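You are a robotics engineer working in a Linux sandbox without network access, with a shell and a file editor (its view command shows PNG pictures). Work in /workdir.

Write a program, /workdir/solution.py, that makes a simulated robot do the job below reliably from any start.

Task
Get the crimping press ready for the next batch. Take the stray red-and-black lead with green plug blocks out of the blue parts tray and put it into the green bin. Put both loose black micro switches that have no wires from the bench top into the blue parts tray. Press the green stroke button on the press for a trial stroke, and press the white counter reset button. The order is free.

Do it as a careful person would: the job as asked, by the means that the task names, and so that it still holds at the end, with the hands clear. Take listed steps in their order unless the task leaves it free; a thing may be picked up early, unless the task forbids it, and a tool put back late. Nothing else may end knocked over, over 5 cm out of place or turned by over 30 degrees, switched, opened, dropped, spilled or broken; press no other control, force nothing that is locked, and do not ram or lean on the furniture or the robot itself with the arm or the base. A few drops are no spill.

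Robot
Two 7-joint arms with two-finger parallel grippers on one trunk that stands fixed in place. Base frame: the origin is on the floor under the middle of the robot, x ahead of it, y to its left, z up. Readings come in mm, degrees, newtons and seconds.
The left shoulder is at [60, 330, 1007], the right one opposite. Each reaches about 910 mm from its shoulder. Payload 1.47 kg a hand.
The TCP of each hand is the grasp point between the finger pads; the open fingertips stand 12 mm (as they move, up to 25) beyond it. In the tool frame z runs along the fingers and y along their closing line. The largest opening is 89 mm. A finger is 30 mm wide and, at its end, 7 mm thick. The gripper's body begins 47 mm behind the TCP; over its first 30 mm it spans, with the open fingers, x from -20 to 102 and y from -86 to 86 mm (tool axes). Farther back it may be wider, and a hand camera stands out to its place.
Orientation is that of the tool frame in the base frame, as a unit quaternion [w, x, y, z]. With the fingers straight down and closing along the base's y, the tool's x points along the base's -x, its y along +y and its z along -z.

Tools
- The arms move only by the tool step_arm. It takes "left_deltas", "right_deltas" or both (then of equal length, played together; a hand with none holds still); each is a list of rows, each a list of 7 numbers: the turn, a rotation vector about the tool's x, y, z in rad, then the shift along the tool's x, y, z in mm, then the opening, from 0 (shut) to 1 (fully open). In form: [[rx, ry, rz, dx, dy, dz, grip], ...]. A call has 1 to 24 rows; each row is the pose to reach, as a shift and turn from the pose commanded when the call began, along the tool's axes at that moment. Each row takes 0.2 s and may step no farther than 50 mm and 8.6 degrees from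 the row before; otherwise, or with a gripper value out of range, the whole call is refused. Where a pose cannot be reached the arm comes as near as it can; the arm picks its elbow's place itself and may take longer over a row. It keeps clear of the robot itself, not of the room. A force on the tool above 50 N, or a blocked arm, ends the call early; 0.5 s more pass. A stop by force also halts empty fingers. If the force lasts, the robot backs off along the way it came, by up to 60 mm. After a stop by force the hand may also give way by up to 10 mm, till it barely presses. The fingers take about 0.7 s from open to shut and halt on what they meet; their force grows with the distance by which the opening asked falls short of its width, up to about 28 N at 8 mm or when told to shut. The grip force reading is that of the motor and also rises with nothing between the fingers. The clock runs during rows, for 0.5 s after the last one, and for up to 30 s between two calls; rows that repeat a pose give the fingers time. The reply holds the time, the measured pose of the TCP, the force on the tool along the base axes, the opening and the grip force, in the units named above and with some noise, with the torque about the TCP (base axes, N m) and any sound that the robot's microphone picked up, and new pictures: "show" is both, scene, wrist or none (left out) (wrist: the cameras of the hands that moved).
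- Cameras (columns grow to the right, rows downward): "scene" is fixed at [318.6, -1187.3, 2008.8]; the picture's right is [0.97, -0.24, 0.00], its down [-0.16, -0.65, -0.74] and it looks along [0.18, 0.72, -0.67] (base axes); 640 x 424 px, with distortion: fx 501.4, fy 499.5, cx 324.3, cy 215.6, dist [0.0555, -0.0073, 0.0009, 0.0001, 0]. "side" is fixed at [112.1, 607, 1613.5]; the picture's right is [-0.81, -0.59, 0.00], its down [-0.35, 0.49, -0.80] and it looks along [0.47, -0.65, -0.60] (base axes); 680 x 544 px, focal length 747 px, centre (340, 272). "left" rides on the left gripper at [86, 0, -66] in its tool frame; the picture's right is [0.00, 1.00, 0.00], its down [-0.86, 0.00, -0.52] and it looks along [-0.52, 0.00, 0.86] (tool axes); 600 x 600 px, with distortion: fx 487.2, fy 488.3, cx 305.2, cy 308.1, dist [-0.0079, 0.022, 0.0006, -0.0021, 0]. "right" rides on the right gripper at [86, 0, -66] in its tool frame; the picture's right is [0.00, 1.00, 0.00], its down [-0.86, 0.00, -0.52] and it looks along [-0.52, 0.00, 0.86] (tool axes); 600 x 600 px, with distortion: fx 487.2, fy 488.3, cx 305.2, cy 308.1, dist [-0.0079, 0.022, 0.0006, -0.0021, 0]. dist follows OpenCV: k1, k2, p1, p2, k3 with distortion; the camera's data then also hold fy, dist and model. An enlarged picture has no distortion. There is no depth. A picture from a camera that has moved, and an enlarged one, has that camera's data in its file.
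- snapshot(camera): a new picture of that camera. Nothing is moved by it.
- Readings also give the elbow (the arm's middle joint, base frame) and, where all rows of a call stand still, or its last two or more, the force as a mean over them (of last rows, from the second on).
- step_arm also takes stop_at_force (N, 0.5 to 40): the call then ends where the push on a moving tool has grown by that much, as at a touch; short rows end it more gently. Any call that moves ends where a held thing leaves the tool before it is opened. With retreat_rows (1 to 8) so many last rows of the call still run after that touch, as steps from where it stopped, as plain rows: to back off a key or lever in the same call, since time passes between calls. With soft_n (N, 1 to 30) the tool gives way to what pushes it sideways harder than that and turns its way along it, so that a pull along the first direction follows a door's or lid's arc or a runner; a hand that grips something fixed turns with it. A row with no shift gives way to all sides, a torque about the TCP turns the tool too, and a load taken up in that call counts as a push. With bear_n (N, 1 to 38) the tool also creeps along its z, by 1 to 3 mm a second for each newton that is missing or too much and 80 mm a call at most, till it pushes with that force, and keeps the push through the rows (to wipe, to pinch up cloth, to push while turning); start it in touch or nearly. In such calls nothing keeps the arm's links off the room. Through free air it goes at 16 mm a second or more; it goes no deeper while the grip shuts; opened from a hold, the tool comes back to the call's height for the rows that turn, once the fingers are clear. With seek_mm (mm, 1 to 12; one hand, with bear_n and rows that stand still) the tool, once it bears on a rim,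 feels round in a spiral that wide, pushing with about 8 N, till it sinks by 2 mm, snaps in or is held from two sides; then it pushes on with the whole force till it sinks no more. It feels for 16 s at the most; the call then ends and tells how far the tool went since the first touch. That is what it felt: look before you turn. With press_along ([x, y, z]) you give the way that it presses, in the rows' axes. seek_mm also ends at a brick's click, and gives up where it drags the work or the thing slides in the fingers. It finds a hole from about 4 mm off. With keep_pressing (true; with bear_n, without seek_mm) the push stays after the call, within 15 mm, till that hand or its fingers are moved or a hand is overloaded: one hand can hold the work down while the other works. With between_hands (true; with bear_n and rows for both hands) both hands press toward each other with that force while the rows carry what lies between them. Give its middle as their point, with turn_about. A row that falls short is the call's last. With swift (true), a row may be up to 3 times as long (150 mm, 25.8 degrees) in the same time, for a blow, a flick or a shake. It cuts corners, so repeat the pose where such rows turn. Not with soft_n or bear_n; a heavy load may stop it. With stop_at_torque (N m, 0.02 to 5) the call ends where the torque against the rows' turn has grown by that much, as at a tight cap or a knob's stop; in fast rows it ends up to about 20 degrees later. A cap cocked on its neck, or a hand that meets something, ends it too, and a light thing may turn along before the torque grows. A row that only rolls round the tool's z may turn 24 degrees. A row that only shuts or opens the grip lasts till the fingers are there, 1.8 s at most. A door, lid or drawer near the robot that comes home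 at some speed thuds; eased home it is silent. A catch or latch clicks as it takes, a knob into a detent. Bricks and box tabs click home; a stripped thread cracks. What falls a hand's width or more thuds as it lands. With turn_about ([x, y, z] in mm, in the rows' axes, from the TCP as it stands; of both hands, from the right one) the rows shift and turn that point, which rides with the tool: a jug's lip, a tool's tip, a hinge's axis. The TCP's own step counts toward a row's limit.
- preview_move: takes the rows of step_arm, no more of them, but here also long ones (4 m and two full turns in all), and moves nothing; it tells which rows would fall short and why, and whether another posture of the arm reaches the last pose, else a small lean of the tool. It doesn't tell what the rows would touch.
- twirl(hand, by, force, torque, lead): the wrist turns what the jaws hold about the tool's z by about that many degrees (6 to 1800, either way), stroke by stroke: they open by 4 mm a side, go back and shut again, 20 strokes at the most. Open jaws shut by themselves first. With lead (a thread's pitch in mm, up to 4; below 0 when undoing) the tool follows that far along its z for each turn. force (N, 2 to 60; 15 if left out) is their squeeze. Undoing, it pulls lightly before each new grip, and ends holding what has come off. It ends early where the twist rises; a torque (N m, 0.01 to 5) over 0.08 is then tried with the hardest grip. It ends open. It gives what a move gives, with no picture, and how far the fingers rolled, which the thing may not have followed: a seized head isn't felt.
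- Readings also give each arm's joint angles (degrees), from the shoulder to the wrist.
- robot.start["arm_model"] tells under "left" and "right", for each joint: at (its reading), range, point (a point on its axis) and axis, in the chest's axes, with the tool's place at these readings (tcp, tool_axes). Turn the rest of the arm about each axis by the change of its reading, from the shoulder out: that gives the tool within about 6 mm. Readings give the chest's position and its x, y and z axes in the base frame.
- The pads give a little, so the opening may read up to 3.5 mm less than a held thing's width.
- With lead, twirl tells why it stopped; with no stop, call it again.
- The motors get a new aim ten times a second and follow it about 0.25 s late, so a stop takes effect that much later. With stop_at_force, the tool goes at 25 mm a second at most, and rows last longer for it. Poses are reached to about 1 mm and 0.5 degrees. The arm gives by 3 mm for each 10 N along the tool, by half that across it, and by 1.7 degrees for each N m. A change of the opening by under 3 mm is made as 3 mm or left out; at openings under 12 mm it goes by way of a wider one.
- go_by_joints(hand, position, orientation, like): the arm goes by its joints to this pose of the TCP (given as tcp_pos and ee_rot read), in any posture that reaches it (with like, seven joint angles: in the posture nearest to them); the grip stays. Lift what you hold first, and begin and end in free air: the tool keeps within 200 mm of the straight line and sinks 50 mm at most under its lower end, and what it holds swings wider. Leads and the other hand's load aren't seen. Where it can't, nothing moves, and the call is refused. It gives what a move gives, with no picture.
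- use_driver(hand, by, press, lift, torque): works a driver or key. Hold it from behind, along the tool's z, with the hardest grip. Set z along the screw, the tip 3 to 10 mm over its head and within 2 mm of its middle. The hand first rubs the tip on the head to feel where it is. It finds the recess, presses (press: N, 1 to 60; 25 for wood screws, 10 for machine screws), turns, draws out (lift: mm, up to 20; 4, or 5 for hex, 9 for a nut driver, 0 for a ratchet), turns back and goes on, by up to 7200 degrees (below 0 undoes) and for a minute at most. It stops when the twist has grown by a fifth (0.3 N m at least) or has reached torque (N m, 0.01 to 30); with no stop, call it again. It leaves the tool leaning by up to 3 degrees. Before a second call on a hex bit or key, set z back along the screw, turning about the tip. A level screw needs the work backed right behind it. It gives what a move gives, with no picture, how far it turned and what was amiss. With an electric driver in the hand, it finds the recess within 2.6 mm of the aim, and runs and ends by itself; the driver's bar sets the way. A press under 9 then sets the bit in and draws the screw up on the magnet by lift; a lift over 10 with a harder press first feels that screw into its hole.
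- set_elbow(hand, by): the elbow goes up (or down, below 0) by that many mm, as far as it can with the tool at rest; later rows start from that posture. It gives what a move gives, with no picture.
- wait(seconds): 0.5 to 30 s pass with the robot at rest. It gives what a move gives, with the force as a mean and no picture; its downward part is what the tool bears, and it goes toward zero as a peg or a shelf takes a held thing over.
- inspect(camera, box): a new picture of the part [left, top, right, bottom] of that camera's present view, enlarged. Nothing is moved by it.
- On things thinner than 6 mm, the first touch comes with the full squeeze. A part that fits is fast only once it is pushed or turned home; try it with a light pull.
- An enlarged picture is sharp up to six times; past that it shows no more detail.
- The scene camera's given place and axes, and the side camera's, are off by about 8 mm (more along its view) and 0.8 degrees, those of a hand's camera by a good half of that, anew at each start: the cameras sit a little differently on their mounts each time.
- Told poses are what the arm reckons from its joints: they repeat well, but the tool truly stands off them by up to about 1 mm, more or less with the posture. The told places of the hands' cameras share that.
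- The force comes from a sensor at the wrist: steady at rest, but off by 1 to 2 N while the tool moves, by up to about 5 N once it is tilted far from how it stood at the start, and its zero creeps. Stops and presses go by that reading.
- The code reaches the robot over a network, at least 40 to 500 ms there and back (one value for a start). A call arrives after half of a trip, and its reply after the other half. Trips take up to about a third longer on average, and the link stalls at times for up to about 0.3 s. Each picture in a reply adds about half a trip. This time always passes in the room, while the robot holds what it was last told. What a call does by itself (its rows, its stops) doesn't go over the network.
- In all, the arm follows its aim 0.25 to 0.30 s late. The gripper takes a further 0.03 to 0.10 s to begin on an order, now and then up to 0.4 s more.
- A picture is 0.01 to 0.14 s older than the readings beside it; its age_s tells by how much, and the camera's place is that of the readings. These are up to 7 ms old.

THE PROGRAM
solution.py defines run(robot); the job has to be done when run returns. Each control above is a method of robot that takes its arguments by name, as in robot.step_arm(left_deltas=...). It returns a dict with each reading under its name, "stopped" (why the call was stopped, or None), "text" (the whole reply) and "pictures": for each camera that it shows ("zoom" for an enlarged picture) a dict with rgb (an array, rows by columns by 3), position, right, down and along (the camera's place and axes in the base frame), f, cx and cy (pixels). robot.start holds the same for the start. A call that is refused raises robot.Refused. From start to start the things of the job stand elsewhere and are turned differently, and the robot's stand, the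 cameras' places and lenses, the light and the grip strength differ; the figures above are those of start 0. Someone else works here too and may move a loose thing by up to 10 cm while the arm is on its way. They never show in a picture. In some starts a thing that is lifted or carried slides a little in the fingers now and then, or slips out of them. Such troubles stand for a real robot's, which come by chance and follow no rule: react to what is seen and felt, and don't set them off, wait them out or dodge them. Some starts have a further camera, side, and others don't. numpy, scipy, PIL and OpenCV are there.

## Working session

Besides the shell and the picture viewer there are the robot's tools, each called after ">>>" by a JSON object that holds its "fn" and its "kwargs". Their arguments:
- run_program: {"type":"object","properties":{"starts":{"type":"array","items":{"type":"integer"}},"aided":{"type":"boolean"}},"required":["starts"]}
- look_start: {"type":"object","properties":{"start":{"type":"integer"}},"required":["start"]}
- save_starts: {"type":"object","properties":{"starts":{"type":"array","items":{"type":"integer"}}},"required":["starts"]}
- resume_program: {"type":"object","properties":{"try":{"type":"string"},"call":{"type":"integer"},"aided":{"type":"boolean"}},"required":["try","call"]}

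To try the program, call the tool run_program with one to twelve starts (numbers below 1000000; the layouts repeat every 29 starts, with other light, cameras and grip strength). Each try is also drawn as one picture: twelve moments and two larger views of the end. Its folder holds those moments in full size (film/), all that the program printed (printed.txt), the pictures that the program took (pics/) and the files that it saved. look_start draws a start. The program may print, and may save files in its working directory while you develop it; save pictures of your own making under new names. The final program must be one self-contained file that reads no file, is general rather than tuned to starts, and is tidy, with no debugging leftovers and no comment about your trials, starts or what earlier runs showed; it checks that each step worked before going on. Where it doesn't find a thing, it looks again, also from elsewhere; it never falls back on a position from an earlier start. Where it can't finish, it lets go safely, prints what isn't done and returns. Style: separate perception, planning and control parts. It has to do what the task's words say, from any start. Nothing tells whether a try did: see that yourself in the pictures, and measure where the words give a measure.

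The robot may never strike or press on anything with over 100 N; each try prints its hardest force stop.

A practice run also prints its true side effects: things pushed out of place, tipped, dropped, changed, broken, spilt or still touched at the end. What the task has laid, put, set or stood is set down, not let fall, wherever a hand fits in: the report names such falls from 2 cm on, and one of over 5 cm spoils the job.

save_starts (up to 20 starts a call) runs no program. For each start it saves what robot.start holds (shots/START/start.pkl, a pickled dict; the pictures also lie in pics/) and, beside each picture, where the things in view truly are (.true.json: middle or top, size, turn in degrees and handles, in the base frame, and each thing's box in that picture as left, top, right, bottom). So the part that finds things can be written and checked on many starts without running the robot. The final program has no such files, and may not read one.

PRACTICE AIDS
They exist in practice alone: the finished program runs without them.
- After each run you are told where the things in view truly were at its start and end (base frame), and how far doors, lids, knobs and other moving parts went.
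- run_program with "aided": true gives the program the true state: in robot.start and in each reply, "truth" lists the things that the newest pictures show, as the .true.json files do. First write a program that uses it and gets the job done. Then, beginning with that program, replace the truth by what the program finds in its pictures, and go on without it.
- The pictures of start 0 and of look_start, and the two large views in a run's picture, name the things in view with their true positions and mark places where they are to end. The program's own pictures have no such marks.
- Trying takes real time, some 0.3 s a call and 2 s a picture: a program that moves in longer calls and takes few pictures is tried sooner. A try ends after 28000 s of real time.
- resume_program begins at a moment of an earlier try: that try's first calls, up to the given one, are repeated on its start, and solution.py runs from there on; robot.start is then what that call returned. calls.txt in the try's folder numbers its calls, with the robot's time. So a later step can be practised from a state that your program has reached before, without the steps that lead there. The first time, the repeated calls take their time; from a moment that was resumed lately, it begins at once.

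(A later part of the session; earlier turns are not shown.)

>>> {"fn": "run_program", "kwargs": {"starts": [119,121,122,124,125,128,129,132,135,139,140,141]}}

```text
start 119: the program ran to its end; ended at 324 s after 152 calls; force stops 0; side effects: none; picture: runs/012_start119/film.png
truly, at the start (base frame, mm): ferrite of the front lead middle [735.0, -12.0, 822.0], turned -77.0 degrees; parts bin middle [513.0, -557.0, 812.0], turned -162.0 degrees; spare micro switch middle [602.0, -340.0, 753.0], turned -93.0 degrees; parts tray middle [755.0, 11.0, 790.0], turned -78.0 degrees; spare micro switch middle [552.0, -335.0, 753.0], turned 147.0 degrees; stroke button middle [610.0, 248.0, 1128.0], slid to -0.0 (shut 0.0, open 4.0); counter reset button middle [610.0, 298.0, 1128.0], slid to -0.0 (shut 0.0, open 4.0); terminal reel middle [569.0, 350.0, 1500.0], turned to 0.0 degrees (shut -190.0, open 360.0); press power switch middle [606.0, 349.0, 1128.0], turned to 90.0 degrees (shut 0.0, open 90.0)
truly, at the end (base frame, mm): ferrite of the front lead middle [513.0, -557.0, 761.0], turned 97.0 degrees; parts bin middle [513.0, -557.0, 812.0], turned -162.0 degrees; spare micro switch middle [720.0, -106.0, 818.0], turned -92.0 degrees; parts tray middle [755.0, 11.0, 790.0], turned -78.0 degrees; spare micro switch middle [707.0, -37.0, 818.0], turned 149.0 degrees; stroke button middle [610.0, 248.0, 1128.0], slid to -0.0 (shut 0.0, open 4.0); counter reset button middle [610.0, 298.0, 1128.0], slid to -0.0 (shut 0.0, open 4.0); press power switch middle [606.0, 349.0, 1128.0], turned to 90.0 degrees (shut 0.0, open 90.0); terminal reel middle [569.0, 350.0, 1500.0], turned to 0.0 degrees (shut -190.0, open 360.0); plug block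 middle [442.0, -483.0, 761.0], turned 118.0 degrees; plug block middle [460.0, -493.0, 758.0], turned 144.0 degrees; press ram middle [619.0, 287.0, 944.0], slid to 0.0 (shut 0.0, open 30.0)
truly, parts that move: stroke button slides from 0 (shut) to 4 (open) mm: -0 at the start, -0 to 4 on the way, -0 at the end; counter reset button slides from 0 (shut) to 4 (open) mm: -0 at the start, -0 to 4 on the way, -0 at the end; terminal reel turns from -190 (shut) to 360 (open) degrees: 0 at the start, 0 to 0 on the way, 0 at the end; press power switch turns from 0 (shut) to 90 (open) degrees: 90 at the start, 90 to 90 on the way, 90 at the end; press ram slides from 0 (shut) to 30 (open) mm: 0 at the start, 0 to 0 on the way, 0 at the end; sixteenth switch lever turns from 0 (shut) to 16 (open) degrees: -0 at the start, -0 to -0 on the way, -0 at the end; spent carrier strip turns from -25 (shut) to 40 (open) degrees: -23.7 at the start, -23.7 to -23.7 on the way, -23.7 at the end; ninth switch lever turns from 0 (shut) to 16 (open) degrees: -0 at the start, -0 to -0 on the way, -0 at the end
The press is ready.

start 121: the program ran to its end; ended at 310 s after 165 calls; force stops 0; side effects: none; picture: runs/012_start121/film.png
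truly, at the start (base frame, mm): ferrite of the front lead middle [740.0, 139.0, 822.0], turned -72.0 degrees; parts bin middle [536.0, -391.0, 812.0], turned -29.0 degrees; spare micro switch middle [450.0, 175.0, 753.0], turned 90.0 degrees; parts tray middle [755.0, 161.0, 790.0], turned -78.0 degrees; spare micro switch middle [537.0, -194.0, 753.0], turned 135.0 degrees; stroke button middle [610.0, 398.0, 1128.0], slid to -0.0 (shut 0.0, open 4.0); counter reset button middle [610.0, 448.0, 1128.0], slid to -0.0 (shut 0.0, open 4.0); terminal reel middle [569.0, 500.0, 1500.0], turned to 0.0 degrees (shut -190.0, open 360.0); press power switch middle [606.0, 499.0, 1128.0], turned to 90.0 degrees (shut 0.0, open 90.0)
truly, at the end (base frame, mm): ferrite of the front lead middle [539.0, -389.0, 761.0], turned -124.0 degrees; parts bin middle [536.0, -391.0, 812.0], turned -29.0 degrees; spare micro switch middle [704.0, 111.0, 818.0], turned 88.0 degrees; parts tray middle [755.0, 161.0, 790.0], turned -78.0 degrees; spare micro switch middle [718.0, 38.0, 818.0], turned 138.0 degrees; stroke button middle [610.0, 398.0, 1128.0], slid to -0.0 (shut 0.0, open 4.0); counter reset button middle [610.0, 448.0, 1128.0], slid to -0.0 (shut 0.0, open 4.0); press power switch middle [606.0, 499.0, 1128.0], turned to 90.0 degrees (shut 0.0, open 90.0); terminal reel middle [569.0, 500.0, 1500.0], turned to 0.0 degrees (shut -190.0, open 360.0); press ram middle [619.0, 437.0, 944.0], slid to 0.0 (shut 0.0, open 30.0)
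truly, parts that move: stroke button slides from 0 (shut) to 4 (open) mm: -0 at the start, -0 to 4 on the way, -0 at the end; counter reset button slides from 0 (shut) to 4 (open) mm: -0 at the start, -0 to 4 on the way, -0 at the end; terminal reel turns from -190 (shut) to 360 (open) degrees: 0 at the start, 0 to 0 on the way, 0 at the end; press power switch turns from 0 (shut) to 90 (open) degrees: 90 at the start, 90 to 90 on the way, 90 at the end; press ram slides from 0 (shut) to 30 (open) mm: 0 at the start, 0 to 0 on the way, 0 at the end; sixteenth switch lever turns from 0 (shut) to 16 (open) degrees: -0 at the start, -0 to -0 on the way, -0 at the end; ninth switch lever turns from 0 (shut) to 16 (open) degrees: -0 at the start, -0 to -0 on the way, -0 at the end; spent carrier strip turns from -25 (shut) to 40 (open) degrees: -23.7 at the start, -23.7 to -23.7 on the way, -23.7 at the end
The press is ready.

start 122: the program ran to its end; ended at 299 s after 159 calls; force stops 0; side effects: none; picture: runs/012_start122/film.png
truly, at the start (base frame, mm): ferrite of the front lead middle [675.0, -117.0, 822.0], turned -70.0 degrees; parts bin middle [484.0, -512.0, 812.0], turned 77.0 degrees; spare micro switch middle [388.0, -218.0, 753.0], turned 46.0 degrees; parts tray middle [705.0, -89.0, 790.0], turned -78.0 degrees; spare micro switch middle [370.0, -266.0, 753.0], turned 48.0 degrees; stroke button middle [560.0, 148.0, 1128.0], slid to -0.0 (shut 0.0, open 4.0); counter reset button middle [560.0, 198.0, 1128.0], slid to -0.0 (shut 0.0, open 4.0); press power switch middle [556.0, 249.0, 1128.0], turned to 90.0 degrees (shut 0.0, open 90.0); terminal reel middle [519.0, 250.0, 1500.0], turned to 0.0 degrees (shut -190.0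, open 360.0); press ram middle [569.0, 187.0, 944.0], slid to 0.0 (shut 0.0, open 30.0)
truly, at the end (base frame, mm): ferrite of the front lead middle [487.0, -514.0, 761.0], turned 156.0 degrees; parts bin middle [484.0, -512.0, 812.0], turned 77.0 degrees; spare micro switch middle [661.0, -174.0, 818.0], turned 46.0 degrees; parts tray middle [705.0, -89.0, 790.0], turned -78.0 degrees; spare micro switch middle [646.0, -102.0, 818.0], turned 48.0 degrees; stroke button middle [560.0, 148.0, 1128.0], slid to -0.0 (shut 0.0, open 4.0); counter reset button middle [560.0, 198.0, 1128.0], slid to -0.0 (shut 0.0, open 4.0); press power switch middle [556.0, 249.0, 1128.0], turned to 90.0 degrees (shut 0.0, open 90.0); terminal reel middle [519.0, 250.0, 1500.0], turned to 0.0 degrees (shut -190.0, open 360.0); tenth switch lever middle [408.0, -181.0, 753.0], turned to -0.0 degrees (shut 0.0, open 16.0); micro switch middle [468.0, -206.0, 753.0], turned -60.0 degrees; micro switch middle [408.0, -167.0, 755.0], turned -93.0 degrees; plug block middle [405.0, -527.0, 758.0], turned -156.0 degrees; red wire middle [444.0, -511.0, 758.0]; plug block middle [387.0, -536.0, 761.0], turned 177.0 degrees; black wire middle [437.0, -522.0, 758.0]
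truly, parts that move: stroke button slides from 0 (shut) to 4 (open) mm: -0 at the start, -0 to 4 on the way, -0 at the end; counter reset button slides from 0 (shut) to 4 (open) mm: -0 at the start, -0 to 4 on the way, -0 at the end; press power switch turns from 0 (shut) to 90 (open) degrees: 90 at the start, 90 to 90 on the way, 90 at the end; terminal reel turns from -190 (shut) to 360 (open) degrees: 0 at the start, 0 to 0 on the way, 0 at the end; press ram slides from 0 (shut) to 30 (open) mm: 0 at the start, 0 to 0 on the way, 0 at the end; spent carrier strip turns from -25 (shut) to 40 (open) degrees: -23.7 at the start, -23.7 to -23.7 on the way, -23.7 at the end; ninth switch lever turns from 0 (shut) to 16 (open) degrees: -0 at the start, -0 to -0 on the way, -0 at the end; seventh switch lever turns from 0 (shut) to 16 (open) degrees: -0 at the start, -0 to -0 on the way, -0 at the end
The press is ready.

start 124: the simulator could not run this start; take another

start 125: the program ran to its end; ended at 313 s after 155 calls; force stops 0; side effects: none; picture: runs/012_start125/film.png
truly, at the start (base frame, mm): ferrite of the front lead middle [671.0, -70.0, 822.0], turned -70.0 degrees; parts bin middle [446.0, -437.0, 812.0], turned -90.0 degrees; spare micro switch middle [370.0, -163.0, 753.0], turned -79.0 degrees; parts tray middle [704.0, -41.0, 790.0], turned -78.0 degrees; spare micro switch middle [409.0, -302.0, 753.0], turned 103.0 degrees; stroke button middle [560.0, 198.0, 1128.0], slid to -0.0 (shut 0.0, open 4.0); counter reset button middle [560.0, 248.0, 1128.0], slid to -0.0 (shut 0.0, open 4.0); press power switch middle [556.0, 299.0, 1128.0], turned to 90.0 degrees (shut 0.0, open 90.0); terminal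 reel middle [519.0, 300.0, 1500.0], turned to 0.0 degrees (shut -190.0, open 360.0); press ram middle [569.0, 237.0, 944.0], slid to 0.0 (shut 0.0, open 30.0)
truly, at the end (base frame, mm): ferrite of the front lead middle [458.0, -439.0, 761.0], turned 169.0 degrees; parts bin middle [446.0, -437.0, 812.0], turned -90.0 degrees; spare micro switch middle [654.0, -89.0, 818.0], turned -80.0 degrees; parts tray middle [704.0, -41.0, 790.0], turned -78.0 degrees; spare micro switch middle [672.0, -174.0, 818.0], turned 104.0 degrees; stroke button middle [560.0, 198.0, 1128.0], slid to -0.0 (shut 0.0, open 4.0); counter reset button middle [560.0, 248.0, 1128.0], slid to -0.0 (shut 0.0, open 4.0); press power switch middle [556.0, 299.0, 1128.0], turned to 90.0 degrees (shut 0.0, open 90.0); terminal reel middle [519.0, 300.0, 1500.0], turned to 0.0 degrees (shut -190.0, open 360.0); red wire middle [415.0, -447.0, 758.0]; black wire middle [411.0, -459.0, 758.0]; plug block middle [381.0, -470.0, 758.0], turned -144.0 degrees; plug block middle [365.0, -483.0, 761.0], turned -170.0 degrees; press ram middle [569.0, 237.0, 944.0], slid to 0.0 (shut 0.0, open 30.0); black wire middle [494.0, -456.0, 759.0]; red wire middle [499.0, -452.0, 758.0]
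truly, parts that move: stroke button slides from 0 (shut) to 4 (open) mm: -0 at the start, -0 to 4 on the way, -0 at the end; counter reset button slides from 0 (shut) to 4 (open) mm: -0 at the start, -0 to 4 on the way, -0 at the end; press power switch turns from 0 (shut) to 90 (open) degrees: 90 at the start, 90 to 90 on the way, 90 at the end; terminal reel turns from -190 (shut) to 360 (open) degrees: 0 at the start, 0 to 0 on the way, 0 at the end; press ram slides from 0 (shut) to 30 (open) mm: 0 at the start, 0 to 0 on the way, 0 at the end; spent carrier strip turns from -25 (shut) to 40 (open) degrees: -23.7 at the start, -23.7 to -23.7 on the way, -23.7 at the end; ninth switch lever turns from 0 (shut) to 16 (open) degrees: -0 at the start, -0 to -0 on the way, -0 at the end; seventh switch lever turns from 0 (shut) to 16 (open) degrees: -0 at the start, -0 to -0 on the way, -0 at the end
The press is ready.

start 128: the program ran to its end; ended at 318 s after 157 calls; force stops 0; side effects: none; picture: runs/012_start128/film.png
truly, at the start (base frame, mm): ferrite of the front lead middle [690.0, -56.0, 822.0], turned -76.0 degrees; parts bin middle [529.0, -599.0, 812.0], turned -170.0 degrees; spare micro switch middle [478.0, -200.0, 753.0], turned -82.0 degrees; parts tray middle [703.0, -41.0, 790.0], turned -78.0 degrees; spare micro switch middle [620.0, -387.0, 753.0], turned -51.0 degrees; stroke button middle [560.0, 198.0, 1128.0], slid to -0.0 (shut 0.0, open 4.0); counter reset button middle [560.0, 248.0, 1128.0], slid to -0.0 (shut 0.0, open 4.0); terminal reel middle [519.0, 300.0, 1500.0], turned to 0.0 degrees (shut -190.0, open 360.0); press power switch middle [556.0, 299.0, 1128.0], turned to 90.0 degrees (shut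 0.0, open 90.0)
truly, at the end (base frame, mm): ferrite of the front lead middle [529.0, -601.0, 761.0], turned 95.0 degrees; parts bin middle [529.0, -599.0, 812.0], turned -170.0 degrees; spare micro switch middle [667.0, -160.0, 818.0], turned -82.0 degrees; parts tray middle [703.0, -41.0, 790.0], turned -78.0 degrees; spare micro switch middle [698.0, -116.0, 818.0], turned -52.0 degrees; stroke button middle [560.0, 198.0, 1128.0], slid to -0.0 (shut 0.0, open 4.0); counter reset button middle [560.0, 248.0, 1128.0], slid to -0.0 (shut 0.0, open 4.0); press power switch middle [556.0, 299.0, 1128.0], turned to 90.0 degrees (shut 0.0, open 90.0); terminal reel middle [519.0, 300.0, 1500.0], turned to 0.0 degrees (shut -190.0, open 360.0); press ram middle [569.0, 237.0, 944.0], slid to 0.0 (shut 0.0, open 30.0)
truly, parts that move: stroke button slides from 0 (shut) to 4 (open) mm: -0 at the start, -0 to 4 on the way, -0 at the end; counter reset button slides from 0 (shut) to 4 (open) mm: -0 at the start, -0 to 4 on the way, -0 at the end; terminal reel turns from -190 (shut) to 360 (open) degrees: 0 at the start, 0 to 0 on the way, 0 at the end; press power switch turns from 0 (shut) to 90 (open) degrees: 90 at the start, 90 to 90 on the way, 90 at the end; press ram slides from 0 (shut) to 30 (open) mm: 0 at the start, 0 to 0 on the way, 0 at the end; spent carrier strip turns from -25 (shut) to 40 (open) degrees: -23.7 at the start, -23.7 to -23.7 on the way, -23.7 at the end; ninth switch lever turns from 0 (shut) to 16 (open) degrees: -0 at the start, -0 to -0 on the way, -0 at the end; seventh switch lever turns from 0 (shut) to 16 (open) degrees: -0 at the start, -0 to -0 on the way, -0 at the end
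The press is ready.

start 129: the program ran to its end; ended at 304 s after 156 calls; force stops 0; side effects: none; picture: runs/012_start129/film.png
truly, at the start (base frame, mm): ferrite of the front lead middle [772.0, -119.0, 822.0], turned -71.0 degrees; parts bin middle [604.0, -660.0, 812.0], turned 8.0 degrees; spare micro switch middle [548.0, -469.0, 753.0], turned 167.0 degrees; parts tray middle [805.0, -89.0, 790.0], turned -78.0 degrees; spare micro switch middle [556.0, -396.0, 753.0], turned 65.0 degrees; stroke button middle [660.0, 148.0, 1128.0], slid to -0.0 (shut 0.0, open 4.0); counter reset button middle [660.0, 198.0, 1128.0], slid to -0.0 (shut 0.0, open 4.0); press power switch middle [656.0, 249.0, 1128.0], turned to 90.0 degrees (shut 0.0, open 90.0); terminal reel middle [619.0, 250.0, 1500.0], turned to 0.0 degrees (shut -190.0, open 360.0)
truly, at the end (base frame, mm): ferrite of the front lead middle [603.0, -646.0, 761.0], turned -100.0 degrees; parts bin middle [604.0, -660.0, 812.0], turned 8.0 degrees; spare micro switch middle [771.0, -208.0, 818.0], turned 168.0 degrees; parts tray middle [805.0, -89.0, 790.0], turned -78.0 degrees; spare micro switch middle [756.0, -137.0, 818.0], turned 66.0 degrees; stroke button middle [660.0, 148.0, 1128.0], slid to -0.0 (shut 0.0, open 4.0); counter reset button middle [660.0, 198.0, 1128.0], slid to -0.0 (shut 0.0, open 4.0); press power switch middle [656.0, 249.0, 1128.0], turned to 90.0 degrees (shut 0.0, open 90.0)
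truly, parts that move: stroke button slides from 0 (shut) to 4 (open) mm: -0 at the start, -0 to 4 on the way, -0 at the end; counter reset button slides from 0 (shut) to 4 (open) mm: -0 at the start, -0 to 4 on the way, -0 at the end; press power switch turns from 0 (shut) to 90 (open) degrees: 90 at the start, 90 to 90 on the way, 90 at the end; terminal reel turns from -190 (shut) to 360 (open) degrees: 0 at the start, 0 to 0 on the way, 0 at the end; press ram slides from 0 (shut) to 30 (open) mm: 0 at the start, 0 to 0 on the way, 0 at the end; sixteenth switch lever turns from 0 (shut) to 16 (open) degrees: -0 at the start, -0 to -0 on the way, -0 at the end; spent carrier strip turns from -25 (shut) to 40 (open) degrees: -23.7 at the start, -23.7 to -23.7 on the way, -23.7 at the end; ninth switch lever turns from 0 (shut) to 16 (open) degrees: -0 at the start, -0 to -0 on the way, -0 at the end
The press is ready.

start 132: the program ran to its end; ended at 2306 s after 1121 calls; force stops 0; side effects: none; picture: runs/012_start132/film.png
truly, at the start (base frame, mm): ferrite of the front lead middle [745.0, 135.0, 822.0], turned -80.0 degrees; parts bin middle [525.0, -363.0, 812.0], turned -172.0 degrees; spare micro switch middle [484.0, -204.0, 753.0], turned 65.0 degrees; parts tray middle [755.0, 161.0, 790.0], turned -78.0 degrees; spare micro switch middle [429.0, -31.0, 753.0], turned -97.0 degrees; stroke button middle [610.0, 398.0, 1128.0], slid to -0.0 (shut 0.0, open 4.0); counter reset button middle [610.0, 448.0, 1128.0], slid to -0.0 (shut 0.0, open 4.0)
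truly, at the end (base frame, mm): ferrite of the front lead middle [525.0, -369.0, 761.0], turned 89.0 degrees; parts bin middle [525.0, -363.0, 812.0], turned -172.0 degrees; spare micro switch middle [708.0, 39.0, 825.0], turned 70.0 degrees; parts tray middle [755.0, 161.0, 790.0], turned -79.0 degrees; spare micro switch middle [709.0, 38.0, 818.0], turned -95.0 degrees; stroke button middle [610.0, 398.0, 1128.0], slid to -0.0 (shut 0.0, open 4.0); counter reset button middle [610.0, 448.0, 1128.0], slid to -0.0 (shut 0.0, open 4.0); press power switch middle [606.0, 499.0, 1128.0], turned to 90.0 degrees (shut 0.0, open 90.0); terminal reel middle [569.0, 500.0, 1500.0], turned to 0.0 degrees (shut -190.0, open 360.0); plug block middle [484.0, -295.0, 758.0], turned 133.0 degrees; press ram middle [619.0, 437.0, 944.0], slid to 0.0 (shut 0.0, open 30.0); black wire middle [498.0, -325.0, 758.0]; red wire middle [511.0, -327.0, 758.0]; black wire middle [514.0, -407.0, 759.0]; red wire middle [519.0, -411.0, 758.0]
truly, parts that move: stroke button slides from 0 (shut) to 4 (open) mm: -0 at the start, -0 to 4 on the way, -0 at the end; counter reset button slides from 0 (shut) to 4 (open) mm: -0 at the start, -0 to 4 on the way, -0 at the end; press power switch turns from 0 (shut) to 90 (open) degrees: 90 at the start, 90 to 90 on the way, 90 at the end; press ram slides from 0 (shut) to 30 (open) mm: 0 at the start, 0 to 0 on the way, 0 at the end; sixteenth switch lever turns from 0 (shut) to 16 (open) degrees: -0 at the start, -0 to -0 on the way, -0 at the end; ninth switch lever turns from 0 (shut) to 16 (open) degrees: -0 at the start, -0 to -0 on the way, -0 at the end; tenth switch lever turns from 0 (shut) to 16 (open) degrees: -0 at the start, -0 to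 -0 on the way, -0 at the end; terminal reel turns from -190 (shut) to 360 (open) degrees: 0 at the start, 0 to 0 on the way, 0 at the end
switch: the arm fell short
switch: the arm fell short
switch: no loose switch was found
switch: no loose switch was found
switch: no loose switch was found
switch: no loose switch was found
switch: no loose switch was found
Not done: the first switch into the tray (gave up after 7 attempts)
switch: no loose switch was found
switch: no loose switch was found
switch: no loose switch was found
switch: no loose switch was found
switch: no loose switch was found
switch: no loose switch was found
switch: no loose switch was found
Not done: the second switch into the tray (gave up after 7 attempts)

start 135: the program ran to its end; ended at 363 s after 152 calls; force stops 0; side effects: none; picture: runs/012_start135/film.png
truly, at the start (base frame, mm): ferrite of the front lead middle [722.0, -69.0, 822.0], turned -71.0 degrees; parts bin middle [537.0, -531.0, 812.0], turned -70.0 degrees; spare micro switch middle [452.0, -189.0, 753.0], turned 99.0 degrees; parts tray middle [755.0, -39.0, 790.0], turned -78.0 degrees; spare micro switch middle [429.0, -119.0, 753.0], turned 164.0 degrees; stroke button middle [610.0, 198.0, 1128.0], slid to -0.0 (shut 0.0, open 4.0); counter reset button middle [610.0, 248.0, 1128.0], slid to -0.0 (shut 0.0, open 4.0); press power switch middle [606.0, 299.0, 1128.0], turned to 90.0 degrees (shut 0.0, open 90.0); terminal reel middle [569.0, 300.0, 1500.0], turned to 0.0 degrees (shut -190.0, open 360.0); press ram middle [619.0, 237.0, 944.0], slid to 0.0 (shut 0.0, open 30.0)
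truly, at the end (base frame, mm): ferrite of the front lead middle [546.0, -531.0, 761.0], turned -172.0 degrees; parts bin middle [537.0, -531.0, 812.0], turned -70.0 degrees; spare micro switch middle [712.0, -125.0, 818.0], turned 100.0 degrees; parts tray middle [755.0, -39.0, 790.0], turned -78.0 degrees; spare micro switch middle [705.0, -53.0, 818.0], turned 164.0 degrees; stroke button middle [610.0, 198.0, 1128.0], slid to -0.0 (shut 0.0, open 4.0); counter reset button middle [610.0, 248.0, 1128.0], slid to -0.0 (shut 0.0, open 4.0); press power switch middle [606.0, 299.0, 1128.0], turned to 90.0 degrees (shut 0.0, open 90.0); terminal reel middle [569.0, 300.0, 1500.0], turned to 0.0 degrees (shut -190.0, open 360.0)
truly, parts that move: stroke button slides from 0 (shut) to 4 (open) mm: -0 at the start, -0 to 4 on the way, -0 at the end; counter reset button slides from 0 (shut) to 4 (open) mm: -0 at the start, -0 to 4 on the way, -0 at the end; press power switch turns from 0 (shut) to 90 (open) degrees: 90 at the start, 90 to 90 on the way, 90 at the end; terminal reel turns from -190 (shut) to 360 (open) degrees: 0 at the start, 0 to 0 on the way, 0 at the end; press ram slides from 0 (shut) to 30 (open) mm: 0 at the start, 0 to 0 on the way, 0 at the end; sixteenth switch lever turns from 0 (shut) to 16 (open) degrees: -0 at the start, -0 to -0 on the way, -0 at the end; spent carrier strip turns from -25 (shut) to 40 (open) degrees: -23.7 at the start, -23.7 to -23.7 on the way, -23.7 at the end; ninth switch lever turns from 0 (shut) to 16 (open) degrees: -0 at the start, -0 to -0 on the way, -0 at the end
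The press is ready.

start 139: the program ran to its end; ended at 287 s after 148 calls; force stops 0; side effects: none; picture: runs/012_start139/film.png
truly, at the start (base frame, mm): ferrite of the front lead middle [670.0, -70.0, 822.0], turned -72.0 degrees; parts bin middle [494.0, -599.0, 812.0], turned -102.0 degrees; spare micro switch middle [379.0, -319.0, 753.0], turned 173.0 degrees; parts tray middle [705.0, -39.0, 790.0], turned -78.0 degrees; spare micro switch middle [427.0, -158.0, 753.0], turned -100.0 degrees; stroke button middle [560.0, 198.0, 1128.0], slid to -0.0 (shut 0.0, open 4.0); counter reset button middle [560.0, 248.0, 1128.0], slid to -0.0 (shut 0.0, open 4.0); terminal reel middle [519.0, 300.0, 1500.0], turned to 0.0 degrees (shut -190.0, open 360.0); press power switch middle [556.0, 299.0, 1128.0], turned to 90.0 degrees (shut 0.0, open 90.0)
truly, at the end (base frame, mm): ferrite of the front lead middle [500.0, -605.0, 761.0], turned 156.0 degrees; parts bin middle [494.0, -599.0, 812.0], turned -102.0 degrees; spare micro switch middle [670.0, -160.0, 818.0], turned 174.0 degrees; parts tray middle [705.0, -39.0, 790.0], turned -78.0 degrees; spare micro switch middle [656.0, -85.0, 818.0], turned -100.0 degrees; stroke button middle [560.0, 198.0, 1128.0], slid to -0.0 (shut 0.0, open 4.0); counter reset button middle [560.0, 248.0, 1128.0], slid to -0.0 (shut 0.0, open 4.0); press power switch middle [556.0, 299.0, 1128.0], turned to 90.0 degrees (shut 0.0, open 90.0); terminal reel middle [519.0, 300.0, 1500.0], turned to 0.0 degrees (shut -190.0, open 360.0); press ram middle [569.0, 237.0, 944.0], slid to 0.0 (shut 0.0, open 30.0); first switch lever middle [475.0, -168.0, 753.0], turned to -0.0 degrees (shut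 0.0, open 16.0)
truly, parts that move: stroke button slides from 0 (shut) to 4 (open) mm: -0 at the start, -0 to 4 on the way, -0 at the end; counter reset button slides from 0 (shut) to 4 (open) mm: -0 at the start, -0 to 4 on the way, -0 at the end; terminal reel turns from -190 (shut) to 360 (open) degrees: 0 at the start, 0 to 0 on the way, 0 at the end; press power switch turns from 0 (shut) to 90 (open) degrees: 90 at the start, 90 to 90 on the way, 90 at the end; press ram slides from 0 (shut) to 30 (open) mm: 0 at the start, 0 to 0 on the way, 0 at the end; spent carrier strip turns from -25 (shut) to 40 (open) degrees: -23.7 at the start, -23.7 to -23.7 on the way, -23.7 at the end; ninth switch lever turns from 0 (shut) to 16 (open) degrees: -0 at the start, -0 to -0 on the way, -0 at the end; seventh switch lever turns from 0 (shut) to 16 (open) degrees: -0 at the start, -0 to -0 on the way, -0 at the end
The press is ready.

start 140: the program ran to its end; ended at 316 s after 152 calls; force stops 0; side effects: none; picture: runs/012_start140/film.png
truly, at the start (base frame, mm): ferrite of the front lead middle [720.0, 29.0, 822.0], turned -66.0 degrees; parts bin middle [479.0, -336.0, 812.0], turned -164.0 degrees; spare micro switch middle [440.0, -163.0, 753.0], turned -62.0 degrees; parts tray middle [754.0, 61.0, 790.0], turned -78.0 degrees; spare micro switch middle [617.0, -296.0, 753.0], turned -131.0 degrees; stroke button middle [610.0, 298.0, 1128.0], slid to -0.0 (shut 0.0, open 4.0); counter reset button middle [610.0, 348.0, 1128.0], slid to -0.0 (shut 0.0, open 4.0); press power switch middle [606.0, 399.0, 1128.0], turned to 90.0 degrees (shut 0.0, open 90.0); terminal reel middle [569.0, 400.0, 1500.0], turned to 0.0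 degrees (shut -190.0, open 360.0); press ram middle [619.0, 337.0, 944.0], slid to 0.0 (shut 0.0, open 30.0)
truly, at the end (base frame, mm): ferrite of the front lead middle [477.0, -340.0, 761.0], turned 94.0 degrees; parts bin middle [479.0, -336.0, 813.0], turned -164.0 degrees; spare micro switch middle [716.0, -59.0, 818.0], turned -61.0 degrees; parts tray middle [754.0, 61.0, 790.0], turned -78.0 degrees; spare micro switch middle [699.0, 11.0, 818.0], turned -132.0 degrees; stroke button middle [610.0, 298.0, 1128.0], slid to -0.0 (shut 0.0, open 4.0); counter reset button middle [610.0, 348.0, 1128.0], slid to -0.0 (shut 0.0, open 4.0); press power switch middle [606.0, 399.0, 1128.0], turned to 90.0 degrees (shut 0.0, open 90.0); terminal reel middle [569.0, 400.0, 1500.0], turned to 0.0 degrees (shut -190.0, open 360.0); plug block middle [409.0, -262.0, 761.0], turned 116.0 degrees; plug block middle [427.0, -272.0, 758.0], turned 141.0 degrees; black wire middle [445.0, -299.0, 758.0]; red wire middle [458.0, -300.0, 758.0]; black wire middle [469.0, -379.0, 759.0]; red wire middle [474.0, -382.0, 758.0]; black wire end of the front lead middle [455.0, -411.0, 755.0], turned -108.0 degrees
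truly, parts that move: stroke button slides from 0 (shut) to 4 (open) mm: -0 at the start, -0 to 4 on the way, -0 at the end; counter reset button slides from 0 (shut) to 4 (open) mm: -0 at the start, -0 to 4 on the way, -0 at the end; press power switch turns from 0 (shut) to 90 (open) degrees: 90 at the start, 90 to 90 on the way, 90 at the end; terminal reel turns from -190 (shut) to 360 (open) degrees: 0 at the start, 0 to 0 on the way, 0 at the end; press ram slides from 0 (shut) to 30 (open) mm: 0 at the start, 0 to 0 on the way, 0 at the end; sixteenth switch lever turns from 0 (shut) to 16 (open) degrees: -0 at the start, -0 to -0 on the way, -0 at the end; spent carrier strip turns from -25 (shut) to 40 (open) degrees: -23.7 at the start, -23.7 to -23.7 on the way, -23.7 at the end; ninth switch lever turns from 0 (shut) to 16 (open) degrees: -0 at the start, -0 to -0 on the way, -0 at the end
The press is ready.

start 141: the program ran to its end; ended at 311 s after 149 calls; force stops 0; side effects: none; picture: runs/012_start141/film.png
truly, at the start (base frame, mm): ferrite of the front lead middle [745.0, -61.0, 822.0], turned -78.0 degrees; parts bin middle [541.0, -556.0, 812.0], turned 78.0 degrees; spare micro switch middle [459.0, -165.0, 753.0], turned -141.0 degrees; parts tray middle [755.0, -39.0, 790.0], turned -78.0 degrees; spare micro switch middle [656.0, -307.0, 753.0], turned -65.0 degrees; stroke button middle [610.0, 198.0, 1128.0], slid to -0.0 (shut 0.0, open 4.0); counter reset button middle [610.0, 248.0, 1128.0], slid to -0.0 (shut 0.0, open 4.0); terminal reel middle [569.0, 300.0, 1500.0], turned to 0.0 degrees (shut -190.0, open 360.0); press power switch middle [606.0, 299.0, 1128.0], turned to 90.0 degrees (shut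 0.0, open 90.0)
truly, at the end (base frame, mm): ferrite of the front lead middle [544.0, -557.0, 761.0], turned 162.0 degrees; parts bin middle [541.0, -556.0, 812.0], turned 78.0 degrees; spare micro switch middle [711.0, -122.0, 818.0], turned -140.0 degrees; parts tray middle [755.0, -39.0, 790.0], turned -78.0 degrees; spare micro switch middle [755.0, -150.0, 818.0], turned -66.0 degrees; stroke button middle [610.0, 198.0, 1128.0], slid to -0.0 (shut 0.0, open 4.0); counter reset button middle [610.0, 248.0, 1128.0], slid to -0.0 (shut 0.0, open 4.0); press power switch middle [606.0, 299.0, 1128.0], turned to 90.0 degrees (shut 0.0, open 90.0); terminal reel middle [569.0, 300.0, 1500.0], turned to 0.0 degrees (shut -190.0, open 360.0)
truly, parts that move: stroke button slides from 0 (shut) to 4 (open) mm: -0 at the start, -0 to 4 on the way, -0 at the end; counter reset button slides from 0 (shut) to 4 (open) mm: -0 at the start, -0 to 4 on the way, -0 at the end; terminal reel turns from -190 (shut) to 360 (open) degrees: 0 at the start, 0 to 0 on the way, 0 at the end; press power switch turns from 0 (shut) to 90 (open) degrees: 90 at the start, 90 to 90 on the way, 90 at the end; press ram slides from 0 (shut) to 30 (open) mm: 0 at the start, 0 to 0 on the way, 0 at the end; sixteenth switch lever turns from 0 (shut) to 16 (open) degrees: -0 at the start, -0 to -0 on the way, -0 at the end; spent carrier strip turns from -25 (shut) to 40 (open) degrees: -23.7 at the start, -23.7 to -23.7 on the way, -23.7 at the end; ninth switch lever turns from 0 (shut) to 16 (open) degrees: -0 at the start, -0 to -0 on the way, -0 at the end
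The press is ready.
```

```bash
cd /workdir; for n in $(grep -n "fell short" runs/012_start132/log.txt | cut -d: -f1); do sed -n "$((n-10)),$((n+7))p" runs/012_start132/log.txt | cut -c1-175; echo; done
```

```text
  r t251 n24 [428.  -32.8 774.1] y84 l0 m6.8 [ 160  -38 -120  125  -48   46  -12] F [-0.5 -0.4  0.3] w32.0 e [ 263 -354 1224]  STOP
  r t252 n3 [428.2 -32.8 775. ] y84 l0 m0.2 [ 160  -37 -120  125  -48   46  -12] F [-0.3 -0.1 -0.3] w32.0 e [ 262 -354 1224]  
  r t254 n7 [428.2 -32.8 775.1] y84 l0 m0.1 [ 160  -37 -120  125  -48   46  -12] F [-0.4 -0.2 -0.2] w20.3 e [ 262 -354 1224]  
  r t257 n8 [428.3 -32.4 789.6] y84 l0 m0.7 [ 158  -36 -117  125  -46   47  -13] F [-0.1 -0.1 -0.3] w20.3 e [ 255 -357 1230]  
  r t259 n4 [428.5 -32.8 836.7] y84 l0 m1.1 [ 152  -32 -109  124  -39   52  -17] F [-0.1 -0.2 -0.2] w20.3 e [ 233 -365 1246]  
> plan_into_tray 0.1s [709.4  36.2 849.3] y84 lean[13.9  7.9]
  r t260 n2 [428.6 -32.6 893. ] y84 l0 m0.8 [ 145  -27 -100  121  -32   59  -22] F [-0.4 -0.1 -0.6] w20.3 e [ 206 -369 1263]  
  r t263 n7 [699.7  33.  891.3] y84 l15 m10.3 [175 -79 -90  61 -87  82 -28] F [-0.5  0.3 -0.7] w20.3 e [ 351 -302 1064]  
  r t264 n1 [701.8  32.2 891.4] y84 l16 m8.7 [175 -79 -90  60 -87  82 -28] F [-0.4 -0.1 -1. ] w20.3 e [ 351 -301 1064]  
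  r t265 n1 [701.6  32.3 891.3] y84 l16 m8.8 [175 -79 -90  60 -87  82 -28] F [-0.1 -0.3 -0.9] w20.3 e [ 351 -301 1064]  
## switch: the arm fell short
  r t269 n24 [702.6  32.4 844. ] y84 l16 m23.2 [174 -82 -92  63 -89  78 -26] F [-0.3 -0.1  0. ] w20.3 e [ 354 -308 1044]  STOP
  r t270 n3 [702.6  32.5 844.1] y84 l16 m0.2 [174 -82 -92  63 -89  78 -26] F [-0.4 -0.3 -0.4] w20.3 e [ 354 -307 1044]  
  r t272 n3 [702.6  32.3 844.5] y84 l15 m0.4 [174 -82 -92  63 -89  78 -26] F [ 0.3 -0.5  0.7] w26.5 e [ 354 -307 1044]  
  r t274 n2 [696.4  28.2 868. ] y84 l16 m1.0 [173 -80 -91  65 -88  79 -26] F [-0.1 -0.2 -1. ] w26.5 e [ 353 -315 1056]  
  r t275 n6 [696.5  28.  939. ] y84 l16 m29.2 [176 -74 -89  58 -84  85 -29] F [-0.2  0.  -0.7] w26.5 e [ 345 -299 1087]  
  r t276 n2 [696.1  27.2 944.9] y84 l16 m23.3 [175 -74 -88  59 -84  85 -28] F [-0.1 -0.1 -0.9] w26.5 e [ 345 -302 1089]  
  r t277 n2 [696.2  27.2 947.7] y84 l16 m20.5 [175 -74 -88  59 -84  85 -29] F [-0.2 -0.2 -0.9] w26.5 e [ 344 -301 1090]  

  r t378 n24 [ 484.4 -199.1  777.6] y66 l24 m5.0 [ 159  -38 -129  114  -46   71  -11] F [-0.3 -0.4  0.5] w32.0 e [ 265 -366 1219]  STOP
  r t379 n3 [ 484.6 -198.8  778.4] y66 l24 m0.1 [ 159  -37 -129  114  -45   71  -11] F [-0.1  0.  -0.5] w32.0 e [ 265 -366 1220]  
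  r t382 n8 [ 485.  -198.6  778.3] y66 l24 m0.5 [ 159  -38 -129  114  -46   71  -11] F [-0.1  0.1 -0.2] w20.3 e [ 265 -366 1219]  
  r t384 n8 [ 487.5 -193.   791. ] y66 l24 m0.5 [ 159  -37 -128  113  -44   73  -11] F [-0.2  0.  -0.5] w20.3 e [ 263 -365 1222]  
  r t386 n4 [ 494.9 -173.9  837.7] y66 l24 m0.9 [ 160  -35 -124  107  -41   80  -13] F [-0.1  0.  -0.5] w20.3 e [ 256 -357 1230]  
> plan_into_tray 0.1s [707.8  37.2 849.1] y66 lean[13.9  7.9]
  r t387 n2 [ 494.9 -174.6  892. ] y66 l24 m0.7 [ 158  -30 -121  105  -36   85  -17] F [-0.1  0.1 -0.6] w20.3 e [ 234 -353 1247]  
  r t390 n7 [697.4  29.6 891.1] y66 l15 m12.9 [175 -78 -90  61 -87  83 -10] F [-0.6  0.2 -0.9] w20.3 e [ 350 -301 1067]  
  r t391 n1 [698.5  29.8 891.4] y66 l15 m11.9 [176 -78 -91  60 -87  83 -10] F [-0.4 -0.2 -0.5] w20.3 e [ 350 -300 1067]  
  r t392 n1 [698.8  30.6 891.1] y66 l15 m11.2 [175 -78 -90  61 -87  82 -10] F [-0.2  0.  -0.6] w20.3 e [ 350 -302 1067]  
## switch: the arm fell short
  r t396 n24 [699.1  30.3 857.2] y66 l15 m38.0 [174 -81 -92  63 -88  79  -8] F [-0.3 -0.2 -0.5] w20.3 e [ 353 -307 1053]  STOP
  r t397 n3 [699.3  30.2 857.6] y66 l15 m0.4 [174 -81 -92  63 -88  79  -8] F [-0.4 -0.1 -0.5] w20.3 e [ 353 -307 1053]  
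  r t399 n3 [699.3  30.2 857.5] y66 l15 m0.1 [174 -81 -92  63 -88  79  -8] F [-0.3  0.  -0.4] w26.5 e [ 353 -307 1053]  
  r t400 n2 [693.3  27.5 882. ] y66 l15 m0.5 [173 -78 -91  64 -87  81  -8] F [-0.2 -0.1 -0.8] w26.5 e [ 351 -313 1065]  
  r t402 n5 [693.9  26.8 935.7] y66 l15 m32.5 [176 -74 -89  59 -84  85 -10] F [-0.2 -0.2 -0.5] w26.5 e [ 345 -300 1088]  
  r t403 n2 [693.1  25.9 940.6] y66 l15 m27.7 [175 -74 -89  59 -84  86 -11] F [-0.1 -0.2 -0.7] w26.5 e [ 344 -300 1090]  
  r t404 n2 [694.   25.2 945. ] y66 l15 m23.3 [176 -73 -89  58 -83  86 -11] F [-0.4 -0.1 -0.7] w26.5 e [ 344 -299 1092]  
```

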